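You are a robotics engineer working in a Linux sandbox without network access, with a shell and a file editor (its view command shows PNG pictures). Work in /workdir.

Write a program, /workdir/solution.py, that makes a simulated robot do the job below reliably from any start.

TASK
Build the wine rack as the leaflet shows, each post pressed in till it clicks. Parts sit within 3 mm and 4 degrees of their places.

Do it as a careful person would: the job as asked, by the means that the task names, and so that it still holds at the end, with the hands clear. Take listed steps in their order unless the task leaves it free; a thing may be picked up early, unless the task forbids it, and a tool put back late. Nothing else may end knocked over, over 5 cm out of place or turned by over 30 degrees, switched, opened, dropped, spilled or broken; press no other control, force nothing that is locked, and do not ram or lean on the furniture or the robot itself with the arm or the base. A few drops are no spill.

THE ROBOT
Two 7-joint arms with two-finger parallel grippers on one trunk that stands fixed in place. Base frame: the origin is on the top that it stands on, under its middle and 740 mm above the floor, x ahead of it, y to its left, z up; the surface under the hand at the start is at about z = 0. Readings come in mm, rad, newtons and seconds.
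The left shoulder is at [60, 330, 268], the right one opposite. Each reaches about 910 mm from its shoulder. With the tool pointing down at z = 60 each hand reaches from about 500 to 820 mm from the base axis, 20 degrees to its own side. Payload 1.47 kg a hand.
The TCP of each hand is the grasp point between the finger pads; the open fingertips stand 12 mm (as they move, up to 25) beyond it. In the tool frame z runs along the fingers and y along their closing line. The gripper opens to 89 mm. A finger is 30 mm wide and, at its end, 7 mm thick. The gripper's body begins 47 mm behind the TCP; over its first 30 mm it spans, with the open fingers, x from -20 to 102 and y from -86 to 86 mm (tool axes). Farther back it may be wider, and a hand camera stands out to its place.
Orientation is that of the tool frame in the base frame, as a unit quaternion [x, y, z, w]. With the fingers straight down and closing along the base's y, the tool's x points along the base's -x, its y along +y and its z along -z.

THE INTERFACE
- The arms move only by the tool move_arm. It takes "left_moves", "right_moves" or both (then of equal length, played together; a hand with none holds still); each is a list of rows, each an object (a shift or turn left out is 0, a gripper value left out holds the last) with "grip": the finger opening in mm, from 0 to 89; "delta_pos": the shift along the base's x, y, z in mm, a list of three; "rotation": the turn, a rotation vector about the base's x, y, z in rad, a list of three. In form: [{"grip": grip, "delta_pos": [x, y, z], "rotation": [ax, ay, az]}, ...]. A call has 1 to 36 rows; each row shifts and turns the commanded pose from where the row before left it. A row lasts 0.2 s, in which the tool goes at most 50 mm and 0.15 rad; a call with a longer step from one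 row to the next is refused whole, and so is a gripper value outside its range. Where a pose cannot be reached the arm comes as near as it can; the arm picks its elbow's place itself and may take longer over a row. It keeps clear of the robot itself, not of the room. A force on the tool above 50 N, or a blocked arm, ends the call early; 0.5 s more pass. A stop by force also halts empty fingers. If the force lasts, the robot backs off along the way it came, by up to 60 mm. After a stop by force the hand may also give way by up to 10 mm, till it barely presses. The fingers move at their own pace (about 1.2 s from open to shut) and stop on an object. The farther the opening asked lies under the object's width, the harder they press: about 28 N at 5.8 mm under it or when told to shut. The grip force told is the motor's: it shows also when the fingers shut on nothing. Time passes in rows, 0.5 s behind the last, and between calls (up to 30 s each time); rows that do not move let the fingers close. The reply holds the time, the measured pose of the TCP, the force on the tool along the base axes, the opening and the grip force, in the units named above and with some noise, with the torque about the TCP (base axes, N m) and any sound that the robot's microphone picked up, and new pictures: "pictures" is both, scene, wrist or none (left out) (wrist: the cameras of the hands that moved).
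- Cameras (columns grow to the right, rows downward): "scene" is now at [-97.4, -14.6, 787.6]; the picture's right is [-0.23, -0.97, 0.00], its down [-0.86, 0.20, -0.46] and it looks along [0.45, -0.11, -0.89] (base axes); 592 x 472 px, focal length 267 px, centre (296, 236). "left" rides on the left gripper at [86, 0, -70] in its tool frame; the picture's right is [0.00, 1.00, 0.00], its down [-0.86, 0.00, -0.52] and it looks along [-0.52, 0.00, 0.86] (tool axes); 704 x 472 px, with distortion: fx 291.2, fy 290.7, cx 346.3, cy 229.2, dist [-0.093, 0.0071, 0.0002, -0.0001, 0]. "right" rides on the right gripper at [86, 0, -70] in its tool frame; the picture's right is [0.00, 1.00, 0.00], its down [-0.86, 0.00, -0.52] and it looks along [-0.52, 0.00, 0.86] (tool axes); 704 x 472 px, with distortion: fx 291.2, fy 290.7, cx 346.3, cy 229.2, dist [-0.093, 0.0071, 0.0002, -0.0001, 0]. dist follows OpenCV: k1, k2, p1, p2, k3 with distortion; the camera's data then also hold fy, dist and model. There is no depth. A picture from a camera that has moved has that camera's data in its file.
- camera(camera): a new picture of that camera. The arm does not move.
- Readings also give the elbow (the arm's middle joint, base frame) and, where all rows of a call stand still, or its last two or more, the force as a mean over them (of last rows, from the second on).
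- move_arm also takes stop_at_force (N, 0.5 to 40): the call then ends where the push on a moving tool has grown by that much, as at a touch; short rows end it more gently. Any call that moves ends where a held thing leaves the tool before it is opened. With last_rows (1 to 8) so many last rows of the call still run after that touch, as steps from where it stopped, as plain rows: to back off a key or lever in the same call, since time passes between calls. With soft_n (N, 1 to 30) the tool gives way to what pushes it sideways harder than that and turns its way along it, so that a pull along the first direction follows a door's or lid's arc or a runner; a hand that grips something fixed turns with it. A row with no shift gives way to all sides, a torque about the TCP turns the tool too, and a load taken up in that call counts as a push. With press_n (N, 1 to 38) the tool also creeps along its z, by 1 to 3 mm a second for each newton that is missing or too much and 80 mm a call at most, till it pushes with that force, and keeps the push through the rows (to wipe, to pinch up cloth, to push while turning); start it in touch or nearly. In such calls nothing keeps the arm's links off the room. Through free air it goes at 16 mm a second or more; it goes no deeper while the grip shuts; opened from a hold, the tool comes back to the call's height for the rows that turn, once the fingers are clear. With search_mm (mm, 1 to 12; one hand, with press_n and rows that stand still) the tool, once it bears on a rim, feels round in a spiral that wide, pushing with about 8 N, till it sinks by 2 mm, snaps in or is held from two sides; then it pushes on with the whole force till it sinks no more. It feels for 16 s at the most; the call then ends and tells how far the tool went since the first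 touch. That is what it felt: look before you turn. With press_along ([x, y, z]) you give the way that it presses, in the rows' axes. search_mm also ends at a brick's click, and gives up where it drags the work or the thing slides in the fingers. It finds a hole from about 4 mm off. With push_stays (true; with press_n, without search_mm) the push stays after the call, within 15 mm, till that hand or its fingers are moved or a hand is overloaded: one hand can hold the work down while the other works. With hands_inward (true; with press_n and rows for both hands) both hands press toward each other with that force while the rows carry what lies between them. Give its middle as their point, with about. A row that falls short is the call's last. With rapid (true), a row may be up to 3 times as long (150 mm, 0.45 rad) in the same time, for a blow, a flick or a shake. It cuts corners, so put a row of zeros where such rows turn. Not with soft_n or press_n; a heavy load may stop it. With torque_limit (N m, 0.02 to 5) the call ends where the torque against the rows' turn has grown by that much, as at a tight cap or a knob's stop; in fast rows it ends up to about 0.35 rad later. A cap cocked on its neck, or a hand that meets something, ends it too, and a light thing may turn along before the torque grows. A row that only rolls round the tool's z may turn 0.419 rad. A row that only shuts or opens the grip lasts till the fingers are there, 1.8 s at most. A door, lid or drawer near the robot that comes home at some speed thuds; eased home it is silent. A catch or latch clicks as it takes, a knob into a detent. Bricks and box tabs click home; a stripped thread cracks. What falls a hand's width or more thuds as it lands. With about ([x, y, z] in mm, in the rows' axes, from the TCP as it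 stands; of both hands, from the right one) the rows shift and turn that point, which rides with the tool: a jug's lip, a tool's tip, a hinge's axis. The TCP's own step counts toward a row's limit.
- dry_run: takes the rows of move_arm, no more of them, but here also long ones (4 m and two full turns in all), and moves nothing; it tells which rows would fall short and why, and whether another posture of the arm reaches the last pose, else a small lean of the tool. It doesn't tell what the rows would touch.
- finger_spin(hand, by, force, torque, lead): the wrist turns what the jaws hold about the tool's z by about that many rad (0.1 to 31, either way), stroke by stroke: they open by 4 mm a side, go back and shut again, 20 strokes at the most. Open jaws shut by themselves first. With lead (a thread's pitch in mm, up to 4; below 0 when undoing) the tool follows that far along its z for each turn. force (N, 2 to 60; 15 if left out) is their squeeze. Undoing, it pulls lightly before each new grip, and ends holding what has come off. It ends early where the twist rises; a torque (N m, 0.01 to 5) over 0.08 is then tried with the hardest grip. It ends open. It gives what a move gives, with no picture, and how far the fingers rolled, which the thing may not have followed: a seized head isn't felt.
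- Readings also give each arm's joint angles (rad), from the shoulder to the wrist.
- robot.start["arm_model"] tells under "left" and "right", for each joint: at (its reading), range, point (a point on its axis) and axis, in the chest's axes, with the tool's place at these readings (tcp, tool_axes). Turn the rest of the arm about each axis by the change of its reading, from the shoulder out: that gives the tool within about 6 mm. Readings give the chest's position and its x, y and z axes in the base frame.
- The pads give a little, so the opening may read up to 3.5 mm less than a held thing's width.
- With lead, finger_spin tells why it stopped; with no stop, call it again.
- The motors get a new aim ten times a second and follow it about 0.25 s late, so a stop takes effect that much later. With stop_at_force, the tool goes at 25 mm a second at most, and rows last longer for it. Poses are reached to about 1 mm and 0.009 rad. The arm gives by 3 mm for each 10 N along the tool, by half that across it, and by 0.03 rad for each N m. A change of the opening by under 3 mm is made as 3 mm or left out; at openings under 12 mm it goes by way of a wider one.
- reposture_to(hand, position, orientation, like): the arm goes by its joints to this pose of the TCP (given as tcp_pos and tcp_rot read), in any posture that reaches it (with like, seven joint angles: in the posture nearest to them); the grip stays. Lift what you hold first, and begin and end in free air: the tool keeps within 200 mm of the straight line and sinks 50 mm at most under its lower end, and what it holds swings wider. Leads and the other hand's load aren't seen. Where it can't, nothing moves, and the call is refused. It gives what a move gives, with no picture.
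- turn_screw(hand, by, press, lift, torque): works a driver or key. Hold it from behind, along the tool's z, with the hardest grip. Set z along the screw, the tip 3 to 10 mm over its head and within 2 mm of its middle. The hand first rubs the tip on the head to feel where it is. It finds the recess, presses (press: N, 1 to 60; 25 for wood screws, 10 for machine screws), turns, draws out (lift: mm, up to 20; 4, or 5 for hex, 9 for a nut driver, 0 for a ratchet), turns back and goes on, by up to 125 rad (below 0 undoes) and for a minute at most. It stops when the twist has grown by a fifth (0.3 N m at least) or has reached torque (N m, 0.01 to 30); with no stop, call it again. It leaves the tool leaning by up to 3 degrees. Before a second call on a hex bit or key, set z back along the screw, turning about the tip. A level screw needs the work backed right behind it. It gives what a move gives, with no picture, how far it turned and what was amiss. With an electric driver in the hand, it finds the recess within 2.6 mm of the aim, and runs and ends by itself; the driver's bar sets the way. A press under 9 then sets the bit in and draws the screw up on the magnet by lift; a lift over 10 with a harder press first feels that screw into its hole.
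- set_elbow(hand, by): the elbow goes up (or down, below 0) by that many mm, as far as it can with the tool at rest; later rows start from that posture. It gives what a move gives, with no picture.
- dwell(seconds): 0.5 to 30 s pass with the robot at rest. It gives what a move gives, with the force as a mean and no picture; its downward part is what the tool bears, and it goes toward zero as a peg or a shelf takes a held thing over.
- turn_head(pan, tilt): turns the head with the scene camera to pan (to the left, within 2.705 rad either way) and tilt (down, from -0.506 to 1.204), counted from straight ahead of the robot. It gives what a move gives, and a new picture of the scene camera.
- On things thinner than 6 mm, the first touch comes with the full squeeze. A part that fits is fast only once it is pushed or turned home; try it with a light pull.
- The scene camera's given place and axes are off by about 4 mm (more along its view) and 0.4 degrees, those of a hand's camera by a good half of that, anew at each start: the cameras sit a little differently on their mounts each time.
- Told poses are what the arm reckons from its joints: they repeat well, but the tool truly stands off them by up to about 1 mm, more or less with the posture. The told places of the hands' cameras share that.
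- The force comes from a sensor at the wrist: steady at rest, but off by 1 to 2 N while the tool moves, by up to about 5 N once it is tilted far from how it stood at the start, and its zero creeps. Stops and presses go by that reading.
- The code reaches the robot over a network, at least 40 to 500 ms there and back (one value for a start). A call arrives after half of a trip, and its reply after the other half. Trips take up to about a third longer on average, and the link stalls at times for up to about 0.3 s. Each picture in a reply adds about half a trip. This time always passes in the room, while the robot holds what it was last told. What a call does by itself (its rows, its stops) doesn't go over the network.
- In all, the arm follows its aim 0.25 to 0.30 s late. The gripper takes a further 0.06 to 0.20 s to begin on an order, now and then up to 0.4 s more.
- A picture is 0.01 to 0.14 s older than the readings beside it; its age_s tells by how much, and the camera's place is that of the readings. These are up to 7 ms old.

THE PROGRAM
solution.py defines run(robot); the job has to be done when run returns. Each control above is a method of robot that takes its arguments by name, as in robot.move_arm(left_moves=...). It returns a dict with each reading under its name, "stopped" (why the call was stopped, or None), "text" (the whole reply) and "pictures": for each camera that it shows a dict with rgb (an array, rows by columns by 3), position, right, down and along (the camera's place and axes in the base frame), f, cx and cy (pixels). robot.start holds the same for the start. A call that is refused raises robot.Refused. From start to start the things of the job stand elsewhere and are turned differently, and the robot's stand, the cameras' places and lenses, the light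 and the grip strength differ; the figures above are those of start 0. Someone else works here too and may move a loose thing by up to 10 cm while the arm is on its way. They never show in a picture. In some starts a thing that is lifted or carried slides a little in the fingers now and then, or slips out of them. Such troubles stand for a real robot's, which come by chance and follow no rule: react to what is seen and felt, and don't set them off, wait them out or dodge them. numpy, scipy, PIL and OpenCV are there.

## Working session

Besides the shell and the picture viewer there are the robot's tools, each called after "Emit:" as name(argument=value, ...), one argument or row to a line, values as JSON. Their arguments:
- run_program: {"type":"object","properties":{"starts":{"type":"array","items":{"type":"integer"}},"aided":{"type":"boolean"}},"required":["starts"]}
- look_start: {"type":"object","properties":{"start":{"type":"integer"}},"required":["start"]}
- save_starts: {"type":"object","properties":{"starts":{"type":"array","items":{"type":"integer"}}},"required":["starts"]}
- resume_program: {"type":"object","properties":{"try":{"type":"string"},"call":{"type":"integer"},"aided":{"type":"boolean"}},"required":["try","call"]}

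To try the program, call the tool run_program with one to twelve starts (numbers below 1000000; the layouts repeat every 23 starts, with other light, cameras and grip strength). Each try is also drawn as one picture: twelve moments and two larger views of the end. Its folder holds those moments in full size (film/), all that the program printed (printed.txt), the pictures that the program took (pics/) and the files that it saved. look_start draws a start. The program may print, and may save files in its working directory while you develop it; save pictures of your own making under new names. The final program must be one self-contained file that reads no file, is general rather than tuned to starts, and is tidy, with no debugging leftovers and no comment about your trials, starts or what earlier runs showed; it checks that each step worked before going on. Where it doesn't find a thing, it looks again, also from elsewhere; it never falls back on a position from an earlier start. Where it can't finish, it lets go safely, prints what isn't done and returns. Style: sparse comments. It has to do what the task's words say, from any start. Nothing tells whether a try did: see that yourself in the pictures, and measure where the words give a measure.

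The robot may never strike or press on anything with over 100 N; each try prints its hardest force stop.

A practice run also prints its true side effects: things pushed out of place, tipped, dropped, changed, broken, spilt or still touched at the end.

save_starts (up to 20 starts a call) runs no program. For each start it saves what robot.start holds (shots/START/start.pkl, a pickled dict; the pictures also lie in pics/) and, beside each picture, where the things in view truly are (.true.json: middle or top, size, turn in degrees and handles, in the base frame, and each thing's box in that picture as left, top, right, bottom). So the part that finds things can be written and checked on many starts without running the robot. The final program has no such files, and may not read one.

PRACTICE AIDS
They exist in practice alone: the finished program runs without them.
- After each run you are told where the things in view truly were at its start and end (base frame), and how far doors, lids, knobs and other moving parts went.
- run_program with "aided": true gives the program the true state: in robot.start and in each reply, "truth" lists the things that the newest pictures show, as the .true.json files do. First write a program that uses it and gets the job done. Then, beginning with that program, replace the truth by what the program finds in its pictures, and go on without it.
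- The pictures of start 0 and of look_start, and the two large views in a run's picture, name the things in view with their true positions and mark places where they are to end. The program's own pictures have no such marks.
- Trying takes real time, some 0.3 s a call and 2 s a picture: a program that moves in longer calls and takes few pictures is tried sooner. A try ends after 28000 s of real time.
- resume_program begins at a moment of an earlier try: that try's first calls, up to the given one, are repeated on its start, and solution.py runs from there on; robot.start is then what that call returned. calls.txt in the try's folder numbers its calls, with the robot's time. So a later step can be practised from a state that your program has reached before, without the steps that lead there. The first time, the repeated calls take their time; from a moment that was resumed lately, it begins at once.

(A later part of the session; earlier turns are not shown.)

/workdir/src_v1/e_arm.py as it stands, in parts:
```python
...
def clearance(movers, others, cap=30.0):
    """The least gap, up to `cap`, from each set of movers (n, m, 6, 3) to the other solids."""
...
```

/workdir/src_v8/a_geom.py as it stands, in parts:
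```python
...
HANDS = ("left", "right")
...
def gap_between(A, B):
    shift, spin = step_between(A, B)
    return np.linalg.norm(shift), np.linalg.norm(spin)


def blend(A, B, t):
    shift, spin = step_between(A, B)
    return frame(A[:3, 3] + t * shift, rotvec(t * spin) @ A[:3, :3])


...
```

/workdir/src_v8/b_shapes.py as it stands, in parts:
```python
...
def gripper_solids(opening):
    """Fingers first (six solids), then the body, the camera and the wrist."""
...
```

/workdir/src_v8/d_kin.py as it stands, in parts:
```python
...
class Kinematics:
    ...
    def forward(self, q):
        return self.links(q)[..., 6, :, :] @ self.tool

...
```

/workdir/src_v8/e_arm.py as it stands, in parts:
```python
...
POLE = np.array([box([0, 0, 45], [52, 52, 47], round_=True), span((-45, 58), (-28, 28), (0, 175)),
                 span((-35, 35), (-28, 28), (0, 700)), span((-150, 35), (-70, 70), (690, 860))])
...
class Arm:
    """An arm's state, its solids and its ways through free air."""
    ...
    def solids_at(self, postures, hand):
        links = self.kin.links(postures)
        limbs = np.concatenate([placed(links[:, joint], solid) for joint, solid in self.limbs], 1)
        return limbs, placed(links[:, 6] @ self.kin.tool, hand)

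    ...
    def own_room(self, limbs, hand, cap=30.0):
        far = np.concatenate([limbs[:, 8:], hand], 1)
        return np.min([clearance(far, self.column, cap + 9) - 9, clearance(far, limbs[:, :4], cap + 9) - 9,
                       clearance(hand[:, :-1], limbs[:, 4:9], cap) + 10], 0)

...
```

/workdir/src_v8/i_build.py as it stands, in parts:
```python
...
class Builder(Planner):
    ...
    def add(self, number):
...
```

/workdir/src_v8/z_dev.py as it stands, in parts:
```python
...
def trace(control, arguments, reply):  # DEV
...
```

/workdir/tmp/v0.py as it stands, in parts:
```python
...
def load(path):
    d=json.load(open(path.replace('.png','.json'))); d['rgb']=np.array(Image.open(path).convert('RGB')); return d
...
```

```bash
cd /workdir; cat src/e_arm.py
```

```text
from c_search import *  # DEV
from d_kin import *  # DEV


# ---------------------------------------------------------------- one arm

ALONG_Y = rotvec(EX * np.pi / 2)
POLE = np.array([box([0, 0, 45], [52, 52, 47], round_=True), span((-45, 58), (-28, 28), (0, 175)),
                 span((-35, 35), (-28, 28), (0, 700)), span((-150, 35), (-70, 70), (690, 860))])
LIMBS = [(0, span((-50, 50), (-55, 65), (-112, 0))), (0, box([0, 38, 0], [52, 52, 90], ALONG_Y, True)),
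         (1, span((-50, 50), (-46, 128), (0, 160))), (1, box([0, 0, 195], [46, 46, 55], round_=True)),
         (2, span((-42, 55), (-55, 70), (215, 315))), (2, box([52, -12, 293], [50, 50, 92], ALONG_Y, True)),
         (3, span((-68, 30), (-104, 52), (285, 410))), (3, box([-25, 0, 455], [46, 46, 60], round_=True)),
         (4, span((-65, 12), (-88, 52), (510, 680))), (5, span((-142, 15), (-55, 55), (590, 680)))]
JOINT_SWEEP = np.array([600, 650, 450, 550, 280, 300, 120])
REST_TURNS = np.linspace(0.5, 1.7, 4)


def lineage(node):
    return [node[0]] + (lineage(node[1]) if node[1] else [])


class Arm:
    """An arm's state, its solids and its ways through free air."""

    def __init__(self, name, start):
        self.name, self.side = name, 1 if name == "left" else -1
        chest = frame(start["chest position"], np.array(start["chest axes"]).T)
        self.kin = Kinematics(start["arm_model"][name], chest)
        at_shoulder = frame(self.kin.shoulder)
        mirrored = at_shoulder @ np.diag([1, -self.side, 1, 1])  # the limbs are given for the right arm
        self.limbs = [(joint, placed(mirrored, solid[None])) for joint, solid in LIMBS]
        self.column = placed(at_shoulder, np.array([box([0, 0, -190], [65, 65, 80], round_=True),
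                                                    span((-110, 0), (-30, 30), (-270, -200))]))
        self.sweep = placed(at_shoulder, box([0, 0, 55], [145, 145, 110], round_=True)[None])
        self.lens = Lens()
        self.held, self.grasp, self.in_hand = None, None, np.eye(4)
        self.read(start)
        self.aim, self.landings = self.pose, 1
        self.shunned, self.rest_turn = np.zeros((0, 7)), REST_TURNS[0]

    def read(self, reply):
        self.pose = frame(reply[self.name + "_tcp_pos"], Rotation.from_quat(reply[self.name + "_tcp_rot"]).as_matrix())
        self.q = np.array(reply[self.name + "_joint angles"], float)
        self.force = np.array(reply[self.name + "_force"], float)
        self.opening = max(float(reply[self.name + "_gripper_width"]), 0.0)
        if self.held:
            self.held.pose = self.pose @ self.in_hand

    def take(self, part, grasp, in_hand=None):
        self.held, self.grasp, self.in_hand = part, grasp, inverse(grasp.pose) if in_hand is None else in_hand
        part.pose = self.pose @ self.in_hand

    def landed(self, goal):
        """Keeps track of the commanded pose, round which the tool lands with a little scatter."""
        shift, spin = gap_between(self.pose, goal)
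        self.landings = self.landings + 1 if shift < 2 and spin < 0.02 else 1
        self.aim = twisted(goal, np.concatenate(step_between(goal, self.pose)) / min(self.landings, 6))

    def give(self, force):
        """The twist by which the arm yields to a force on the tool."""
        J = self.kin.jacobian(self.q)[1]
        return 0.115 * J @ J[:3].T @ force / np.repeat([1, 300], 3) + np.r_[0.26 * force, 0, 0, 0]

    def shun(self, posture):
        self.shunned = np.vstack([self.shunned, posture])

    def rest(self):
        """Elbow upright, hand out to the side, and the shoulder's hub turned away from the work."""
        return np.array([self.rest_turn, -0.12, -0.8 - self.rest_turn, 1.7, 0, 1.6, self.q[6].clip(-2.5, 2.5)])

    def is_parked(self):
        return gap_between(self.pose, self.kin.forward(self.rest()))[0] < 30 and abs(self.q[0] - self.rest_turn) < 0.3

    def hub_room(self, turns, obstacles):
        """The gap round the hub, which stands out from the shoulder, at these angles of the first joint."""
        return clearance(placed(self.kin.links(np.outer(turns, np.eye(7)[0]))[:, 0], self.limbs[1][1]), obstacles, 20)

    def free_turns(self, obstacles):
        """The range of the first joint that the hub can sweep from its rest."""
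        turns = np.linspace(self.kin.low[0], self.kin.high[0], 50)
        blocked = turns[self.hub_room(turns, obstacles) < 6]
        return (blocked[blocked < self.rest_turn].max(initial=-np.inf), blocked[blocked > self.rest_turn].min(initial=np.inf))

    def hand(self, opening=None):
        """The gripper's solids in the tool frame, with those of what it holds first."""
        load = placed(self.in_hand, self.held.shape.solids) if self.held else NO_SOLIDS
        return np.concatenate([load, gripper_solids(self.opening if opening is None else opening)])

    def solids_at(self, postures, hand):
        links = self.kin.links(postures)
        limbs = np.concatenate([placed(links[:, joint], solid) for joint, solid in self.limbs], 1)
        return limbs, placed(links[:, 6] @ self.kin.tool, hand)

    def solids(self, posture=None, hand=None):
        limbs, hand = self.solids_at((self.q if posture is None else posture)[None], self.hand() if hand is None else hand)
        return np.concatenate([self.column, limbs[0], hand[0]])

    def own_room(self, limbs, hand, cap=30.0):
        far = np.concatenate([limbs[:, 8:], hand], 1)
        return np.min([clearance(far, self.column, cap + 9) - 9, clearance(far, limbs[:, :4], cap + 9) - 9,
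                       clearance(hand[:, :-1], limbs[:, 4:9], cap) + 10], 0)

    def room(self, postures, hand, groups, cap=30.0):
        """Each posture's gaps to each group of obstacles and to the arm itself."""
        limbs, hand = self.solids_at(postures, hand)
        movers = np.concatenate([limbs[:, 1:], hand], 1)
        return np.stack([clearance(movers, group, cap) for group in groups] + [self.own_room(limbs, hand, cap)], 1)

    def berth(self, parked=False):
        """The space round this arm that the other one has to keep out of."""
        solids = self.solids(self.rest(), NO_SOLIDS) if parked else self.solids()
        return np.concatenate([grown(solids[:2], 10), grown(solids[2:10], 27), grown(solids[10:], 8)])

    def awkwardness(self, postures):
        """Low for postures with the elbow up, the wrist unfolded and every joint far from its ends."""
        elbow = self.kin.links(postures)[..., 3, :, :] @ np.append(self.kin.points[3], 1)
        return (6 * np.maximum(0.45 - self.kin.slack(postures), 0) + np.maximum(500 - elbow[..., 2], 0) / 150
                + 4 * np.maximum(0.35 - postures[..., 5], 0) + 4 * np.maximum(0.75 - postures[..., 3], 0)
                + 0.25 * np.abs(postures[..., [2, 4]]).sum(-1))

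    def stance(self, poses, hand, obstacles, near=None):
        """The best posture at the first pose from which the arm can follow the others, and its cost."""
        postures, (low, high) = self.kin.postures(poses[-1]), self.free_turns(obstacles)
        postures = postures[(self.kin.slack(postures) > 0.12) & (low < postures[:, 0]) & (postures[:, 0] < high)]
        if not len(postures):
            return None, np.inf
        travel = np.abs(postures - (self.q if near is None else near))
        cost = self.awkwardness(postures) + 0.25 * travel.max(1) + 0.05 * travel.sum(1)
        order = np.argsort(cost)
        for batch in (order[:12], order[12:200:4]):
            if not len(batch):
                break
            paths = self.kin.follow(postures[batch], poses[::-1])
            good = (self.kin.slack(np.nan_to_num(paths, nan=9.0)) > 0.12).all(1)
            paths, batch = paths[good], batch[good]
            if not len(batch):
                continue
            ends = paths[:, [0, -1]].reshape(-1, 7)
            limbs, at_hand = self.solids_at(ends, hand)
            room = np.minimum(clearance(limbs[:, 1:], obstacles, 40), self.own_room(limbs, at_hand, 40)).reshape(-1, 2).min(1)
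            agility = np.linalg.svd(self.kin.jacobian(paths)[1], compute_uv=False).min((1, 2))
            total = (cost[batch] + self.awkwardness(paths[:, -1]) - self.awkwardness(paths[:, 0]) / 2
                     + 30 * np.maximum(0.18 - agility, 0)
                     + np.where(room > 6, (40 - room) / 20, np.inf)
                     + 3 * (np.abs(paths[:, -1, None] - self.shunned).max(-1) < 0.4).sum(1))
            if np.isfinite(total.min()):
                return paths[total.argmin(), -1], total.min()
        return None, np.inf

    def route(self, goal, groups, random, direct=True):
        """Postures joined by straight lines in joint space that lead to the goal through free air."""
        hand, ends = self.hand(), np.array([self.q, goal])
        tight = np.minimum(self.room(ends, hand, groups) - 3, 18)

        def advance(a, b):
            """How far the line from a toward b is free."""
            line = np.linspace(a, b, 2 + int(np.abs(b - a) @ JOINT_SWEEP / 25))
            away = np.abs(line[:, None] - ends) @ JOINT_SWEEP
            need = np.minimum((tight + 0.03 * np.maximum(away[..., None] - 60, 0)).min(1), 18)
            for k in range(1, len(line), 16):
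                blocked = (self.room(line[k:k + 16], hand, groups, 20) < need[k:k + 16]).any(1)
                if blocked.any():
                    return line[max(k + blocked.argmax() - 2, 0)]
            return b

        def grow(tree, toward):
            parent = min(tree, key=lambda node: np.abs(node[0] - toward) @ JOINT_SWEEP)
            reached = advance(parent[0], toward)
            if reached is toward or np.abs(reached - parent[0]) @ JOINT_SWEEP > 70:
                tree.append((reached, parent))
                return reached
            return None

        if direct and advance(self.q, goal) is goal:
            return [goal]
        trees = [[(end, None)] for end in ends]
        for attempt, via in enumerate(self.detours(ends, random, direct)):
            reached = grow(trees[attempt % 2], via) if np.isfinite(via).all() else None
            if reached is not None and grow(trees[1 - attempt % 2], reached) is reached:
                path = lineage(trees[0][-1])[::-1] + lineage(trees[1][-1])[1:]
                way, at = [], 0
                while at < len(path) - 1:
                    at = next(k for k in range(len(path) - 1, at, -1) if k == at + 1
                              or (at or k < len(path) - 1) and advance(path[at], path[k]) is path[k])
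                    way.append(path[at])
                return way
        return None

    def detours(self, ends, random, plain):
        """Postures to try on the way, for each end in turn: first straight above it, then ever wilder ones."""
        poses = self.kin.forward(ends)
        ceiling = max(poses[:, 2, 3].max() + 60, 450)
        for lift in (80, 160, 260) if plain else ():
            for end, pose in zip(ends, poses):
                heights = np.linspace(0, min(lift, ceiling - pose[2, 3]), 8)
                via = self.kin.follow(end, [shifted(pose, height * EZ) for height in heights])[-1]
                yield via.clip(self.kin.low + 0.08, self.kin.high - 0.08)
        for attempt in range(900):
            via = np.average(ends, 0, random.random(2) + 1e-6) + (0.08 + attempt / 600) * random.normal(size=7)
            via = via.clip(self.kin.low + 0.15, self.kin.high - 0.15)
            if self.kin.forward(via)[2, 3] < ceiling + attempt / 5:
                yield via

    def stride(self, goal):
        """The farthest posture toward the goal that the robot will go to along the straight joint line."""
        for share in (1, 0.5, 0.33, 0.2, 0.1):
            line = np.linspace(self.q, self.q + share * (goal - self.q), 13)
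            points = self.kin.forward(line)[:, :3, 3]
            off = np.linalg.norm(points - np.linspace(points[0], points[-1], 13), axis=1).max()
            if off < 130 and points[:, 2].min() > points[[0, -1], 2].min() - 30 and np.abs(line[-1] - self.q).max() < 2.6:
                break
        return line[-1]
```

```bash
cd /workdir; sed -n 335,392p runs/034_start192/trace.txt | grep -v 'confirm\|REFUSED' | cut -c1-170; grep -c REFUSED runs/03[0-4]_*/trace.txt | grep -v ':0' | tr '\n' ' '; grep -l 'no free way' runs/02[3-9]_*/trace.txt runs/03*/trace.txt; sed -n 1,109p src/d_kin.py | grep -n "def " 
```

```text
    bearer 3 [0. 0. 0.] 0.0 0
    bearer 5 [0. 0. 0.] 0.0 0
   #208 t=308/519 left 1 rows [-0.2 -0.1 -5.9]   -> [325.4, 238.9, 171.6] F[-0.5, -0.7, -1.5] w22.0 
   #209 t=310/524 left 11 rows [ -0.1  -0.  -30.9]  {'stop_at_force': 12} -> [325.5, 238.4, 155.0] F[-1.1, -0.1, 0.4] w22.0 ["stopped in row 9 (left hand): the force on t
    down [ 0.49  0.26 -0.03  0.04  0.02  0.  ] [-1.1 -0.1  0.4] [] 
   #210 t=312/525 left 1 rows [0 0 0] 44.0  -> [325.5, 238.4, 154.9] F[-0.3, -0.5, -0.3] w43.6 
   #211 t=313/527 left 3 rows [ 0.   0.  89.9]   -> [324.5, 239.1, 245.3] F[-0.4, -0.5, -0.3] w43.6 
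    rack [ 0.05 -0.02 -0.22] 0.03 0.88 443.0
    sits [-0.5   0.07  0.82  0.    0.04 -0.12] 0.93 0.9 159.0
STEP 8 bottle rail call 212
  pick left [120.71 -83.47  18.    72.61   0.     0.  ] grasp [25.  0. 13.  0. -0.  0.] 35.0 2.93
   #213 t=314/528 left 1 rows [0 0 0] 35.0  -> [324.6, 238.9, 245.0] F[-0.4, -0.6, -0.4] w34.8 
   #214 t=316/529 left rep dq 0.01  -> [325.2, 239.2, 404.7] F[-0.5, -0.7, -0.5] w34.8 
   #215 t=318/531 left rep dq 0.00  -> [331.9, 106.2, 175.2] F[-0.3, -1.3, -0.6] w34.8 
   #216 t=319/532 left rep dq 0.03  -> [247.0, 23.8, 109.9] F[0.0, -0.9, -0.7] w34.8 
   #217 t=320/533 left rep dq 0.01  -> [127.6, -60.4, 141.8] F[-0.4, -0.7, -0.3] w34.8 
   #218 t=321/534 left 1 rows [ 0.2  0.3 -0.3]   -> [128.5, -59.4, 140.9] F[-0.4, -0.6, -0.1] w34.8 
   #220 t=323/535 left 3 rows [ -1.    1.2 -70.6]   -> [127.6, -58.2, 70.2] F[-0.2, -0.6, -0.2] w34.8 
   #222 t=325/538 left 4 rows [ -0.4   1.3 -39.3]  {'stop_at_force': 6} -> [127.4, -56.6, 30.7] F[-0.1, -0.9, -0.2] w34.8 
   #223 t=327/540 left 1 rows [0 0 0] 0.0  -> [126.7, -56.8, 30.7] F[-0.1, -0.9, -0.3] w22.0 
   #224 t=328/541 left 3 rows [-0.1 -0.1 20.1]   -> [126.6, -56.3, 50.9] F[-0.3, -0.5, -1.3] w22.0 
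   #225 t=330/544 left 4 rows [ 0.1 -0.1 90. ]   -> [127.1, -56.4, 141.1] F[-0.2, -0.2, -1.5] w22.0 
    in hand [ 0.62  0.45 -0.1  -0.3   0.01  0.01] 0.92 [ 1.04  0.51 -0.61 -0.35  0.09  0.07] 0.97 64.0
   #227 t=331/548 left rep dq 0.04  -> [227.6, -85.4, 154.0] F[-0.4, -0.5, -1.6] w22.0 
SETBACK the left arm found no free way
   #228 t=334/553 left 4 rows [-15.2  -2.3  78.7]   -> [213.0, -87.9, 232.5] F[-0.4, -1.0, -1.7] w22.0 
STEP 8 bottle rail call 228
   #229 t=335/554 left rep dq 0.01  -> [212.5, -88.2, 312.3] F[-0.1, -0.8, -1.5] w22.0 
   #230 t=336/556 left rep dq 0.03  -> [205.9, -76.9, 310.3] F[-0.6, -1.0, -1.5] w22.0 
   #231 t=338/559 left rep dq 0.13  -> [329.1, -26.5, 263.7] F[-0.2, -1.0, -1.4] w22.0 
SETBACK the left arm found no free way
   #232 t=340/562 left 4 rows [-12.7 -10.3  78.2]   -> [316.3, -36.5, 342.1] F[0.0, -0.7, -1.7] w22.0 
STEP 8 bottle rail call 232
   #233 t=342/566 left rep dq 0.03  -> [247.5, -19.7, 285.0] F[-0.1, -1.1, -2.0] w22.0 
   #234 t=345/572 left rep dq 0.00  -> [313.9, 108.4, 264.9] F[-0.2, -0.7, -1.0] w22.0 
   #235 t=346/574 left 3 rows [  0.8  -0.5 -50.2]   -> [315.7, 108.3, 214.1] F[-0.2, -0.7, -1.5] w22.0 
    in hand [ 0.42  0.47 -0.07 -0.27  0.03  0.01] 0.73 [ 0.86  0.52 -0.36 -0.29  0.49  0.04] 0.78 64.0
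    rack [1.14 0.32 1.55] 0.08 0.92 436.5
    bearer 4 [0. 0. 0.] 0.0 0
    bearer 6 [0. 0. 0.] 0.0 0
   #237 t=348/576 left 2 rows [  0.9   0.3 -35.3]   -> [316.0, 108.2, 178.9] F[-0.3, -0.9, -1.2] w22.0 
    in hand [ 0.46  0.47 -0.08 -0.27  0.02  0.01] 0.73 [ 0.95  0.51 -0.59 -0.29  0.27  0.02] 0.79 64.0
runs/030_start147/trace.txt:1 runs/030_start149/trace.txt:2 runs/031_start156/trace.txt:8 runs/031_start161/trace.txt:1 runs/031_start173/trace.txt:2 runs/034_start187/trace.txt:2 runs/034_start192/trace.txt:14 runs/034_start196/trace.txt:4 runs/023_start110/trace.txt
runs/024_start122/trace.txt
runs/025_start111/trace.txt
runs/028_start124/trace.txt
runs/031_start156/trace.txt
runs/034_start192/trace.txt
6:def dot(a, b):
10:def spin_matrices(axis, angle):
16:def angle_about(axis, a, b):
20:def angles_for_dot(axis, a, b, value):
32:    def __init__(self, model, chest):
43:    def links(self, q):
52:    def forward(self, q):
55:    def jacobian(self, q):
63:    def slack(self, q):
66:    def postures(self, T, count=72):
96:    def follow(self, q, poses):
```

```bash
cd /workdir/tmp; cat > r1.py <<'EOF'
from dv import *
import re
from e_arm import *
start=pickle.load(open('/workdir/shots/0/start.pkl','rb')); A={h:Arm(h,start) for h in HANDS}
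seen=set()
for f in sorted(glob.glob('/workdir/runs/03[0-4]_*/trace.txt')+glob.glob('/workdir/runs/029_*/trace.txt')):
    w={}
    for l in open(f):
        m=re.match(r'   #\d+ t=\S+ (left|right) .* w([\d.]+)',l)
        if m: w[m[1]]=float(m[2])
        if 'REFUSED' in l and l not in seen:
            seen.add(l)
            p,b,a=[np.array(x.split(),float) for x in re.findall(r'\[([^\]]*)\]',l)]
            arm=min(A.values(),key=lambda r:np.linalg.norm(r.kin.forward(b)[:3,3]-p[:3]))
            line=np.linspace(a,b,21); T=arm.kin.forward(line); P=T[:,:3,3]
            dev=np.linalg.norm(P-np.linspace(P[0],P[-1],21),axis=1).max(); dip=P[[0,-1],2].min()-P[:,2].min()
            ang=max(gap_between(t,blend(T[0],T[-1],k/20))[1] for k,t in enumerate(T))
            up=[np.arccos(np.clip(t[2,:3]@T[0][2,:3],-1,1)) for t in T]
            limbs,hand=arm.solids_at(line,gripper_solids(22))
            pole=clearance(np.concatenate([limbs,hand],1),POLE,200).min()
            print(f[14:26],arm.name[0],'w%2.0f'%w.get(arm.name,-1),'dev %3.0f dip %2.0f ang %.2f tilt max %.2f end %.2f pole %3.0f own %3.0f'%(dev,dip,ang,max(up),up[-1],pole,arm.own_room(limbs,hand,200).min()),'q1',a[1],b[1],'q5',a[5],b[5],l.split(']')[-1][:22])
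EOF
python r1.py
```

```text
030_start147 l w22 dev  59 dip  3 ang 0.12 tilt max 0.44 end 0.44 pole  42 own  50 q1 0.12 0.59 q5 1.31 1.43  it found no way there
030_start149 l w22 dev  88 dip 11 ang 0.27 tilt max 0.27 end 0.00 pole  50 own  40 q1 0.29 -0.52 q5 0.88 1.42  it found no way there
031_start156 r w22 dev  53 dip 13 ang 0.16 tilt max 0.48 end 0.48 pole 114 own  61 q1 0.53 -0.02 q5 1.71 1.75  it found no way there
031_start156 r w22 dev  52 dip  1 ang 0.15 tilt max 0.47 end 0.47 pole  89 own  61 q1 0.43 -0.12 q5 1.86 1.73  it found no way there
031_start156 r w22 dev  38 dip  0 ang 0.12 tilt max 0.41 end 0.41 pole  58 own  61 q1 0.43 -0.07 q5 1.86 1.71  it found no way there
031_start156 r w22 dev 104 dip 29 ang 0.42 tilt max 0.58 end 0.29 pole  85 own  61 q1 0.43 -0.66 q5 1.86 1.7  it found no way there
031_start156 r w22 dev  71 dip 13 ang 0.23 tilt max 0.47 end 0.42 pole  77 own  60 q1 0.43 -0.3 q5 1.86 1.78  it found no way there
031_start156 r w22 dev  36 dip  0 ang 0.12 tilt max 0.44 end 0.44 pole  39 own  61 q1 0.43 -0.08 q5 1.86 1.78  it found no way there
031_start156 r w22 dev  57 dip  4 ang 0.12 tilt max 0.50 end 0.50 pole  77 own  61 q1 0.43 -0.13 q5 1.86 1.73  it found no way there
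031_start161 r w22 dev  78 dip 21 ang 0.21 tilt max 0.34 end 0.25 pole  20 own  40 q1 0.36 -0.37 q5 0.91 1.26  it found no way there
031_start173 l w22 dev 112 dip  0 ang 0.48 tilt max 1.69 end 1.69 pole 128 own  59 q1 -0.58 0.62 q5 1.54 1.82  it found no way there
034_start187 r w18 dev   6 dip  0 ang 0.59 tilt max 1.20 end 1.20 pole 164 own  40 q1 -0.08 -0.49 q5 0.85 1.07  it found no way there
034_start192 l w22 dev  61 dip 12 ang 0.29 tilt max 0.20 end 0.20 pole  65 own  41 q1 0.11 -0.62 q5 0.87 1.27  it found no way there
034_start192 l w22 dev  22 dip 14 ang 0.06 tilt max 0.19 end 0.19 pole  66 own  41 q1 0.11 -0.22 q5 0.87 1.1  it found no way there
034_start192 l w22 dev  48 dip  3 ang 0.18 tilt max 0.18 end 0.18 pole  71 own  41 q1 0.11 -0.45 q5 0.87 1.22  it found no way there
034_start192 l w22 dev  27 dip 14 ang 0.09 tilt max 0.18 end 0.16 pole  26 own  41 q1 0.11 -0.31 q5 0.87 1.16  it found no way there
034_start192 l w22 dev  46 dip  9 ang 0.16 tilt max 0.34 end 0.33 pole  66 own  41 q1 0.11 -0.48 q5 0.87 1.16  it found no way there
034_start192 l w22 dev  41 dip  1 ang 0.11 tilt max 0.35 end 0.34 pole  65 own  51 q1 0.35 -0.17 q5 1.4 1.36  it found no way there
034_start192 l w22 dev  34 dip  1 ang 0.10 tilt max 0.28 end 0.27 pole  64 own  53 q1 0.28 -0.2 q5 1.49 1.4  it found no way there
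034_start192 l w22 dev  20 dip  3 ang 0.07 tilt max 0.15 end 0.14 pole  99 own  51 q1 0.17 -0.25 q5 1.4 1.35  it found no way there
034_start192 l w22 dev  13 dip  7 ang 0.03 tilt max 0.13 end 0.13 pole 119 own  52 q1 0.17 -0.13 q5 1.4 1.37  it found no way there
034_start192 l w22 dev  18 dip  0 ang 0.06 tilt max 0.15 end 0.14 pole 123 own  50 q1 0.17 -0.15 q5 1.4 1.33  it found no way there
034_start192 l w22 dev  19 dip  0 ang 0.06 tilt max 0.35 end 0.35 pole 101 own  54 q1 0.13 -0.17 q5 1.61 1.42  it found no way there
034_start196 l w22 dev  43 dip  0 ang 0.17 tilt max 1.17 end 1.17 pole 128 own  45 q1 0.37 0.64 q5 1.14 1.85  it found no way there
034_start196 l w22 dev  40 dip  2 ang 0.17 tilt max 1.09 end 1.09 pole 130 own  45 q1 0.37 0.52 q5 1.14 1.92  it found no way there
034_start196 l w22 dev  28 dip  0 ang 0.09 tilt max 0.92 end 0.92 pole 129 own  47 q1 0.39 0.64 q5 1.23 1.85  it found no way there
```

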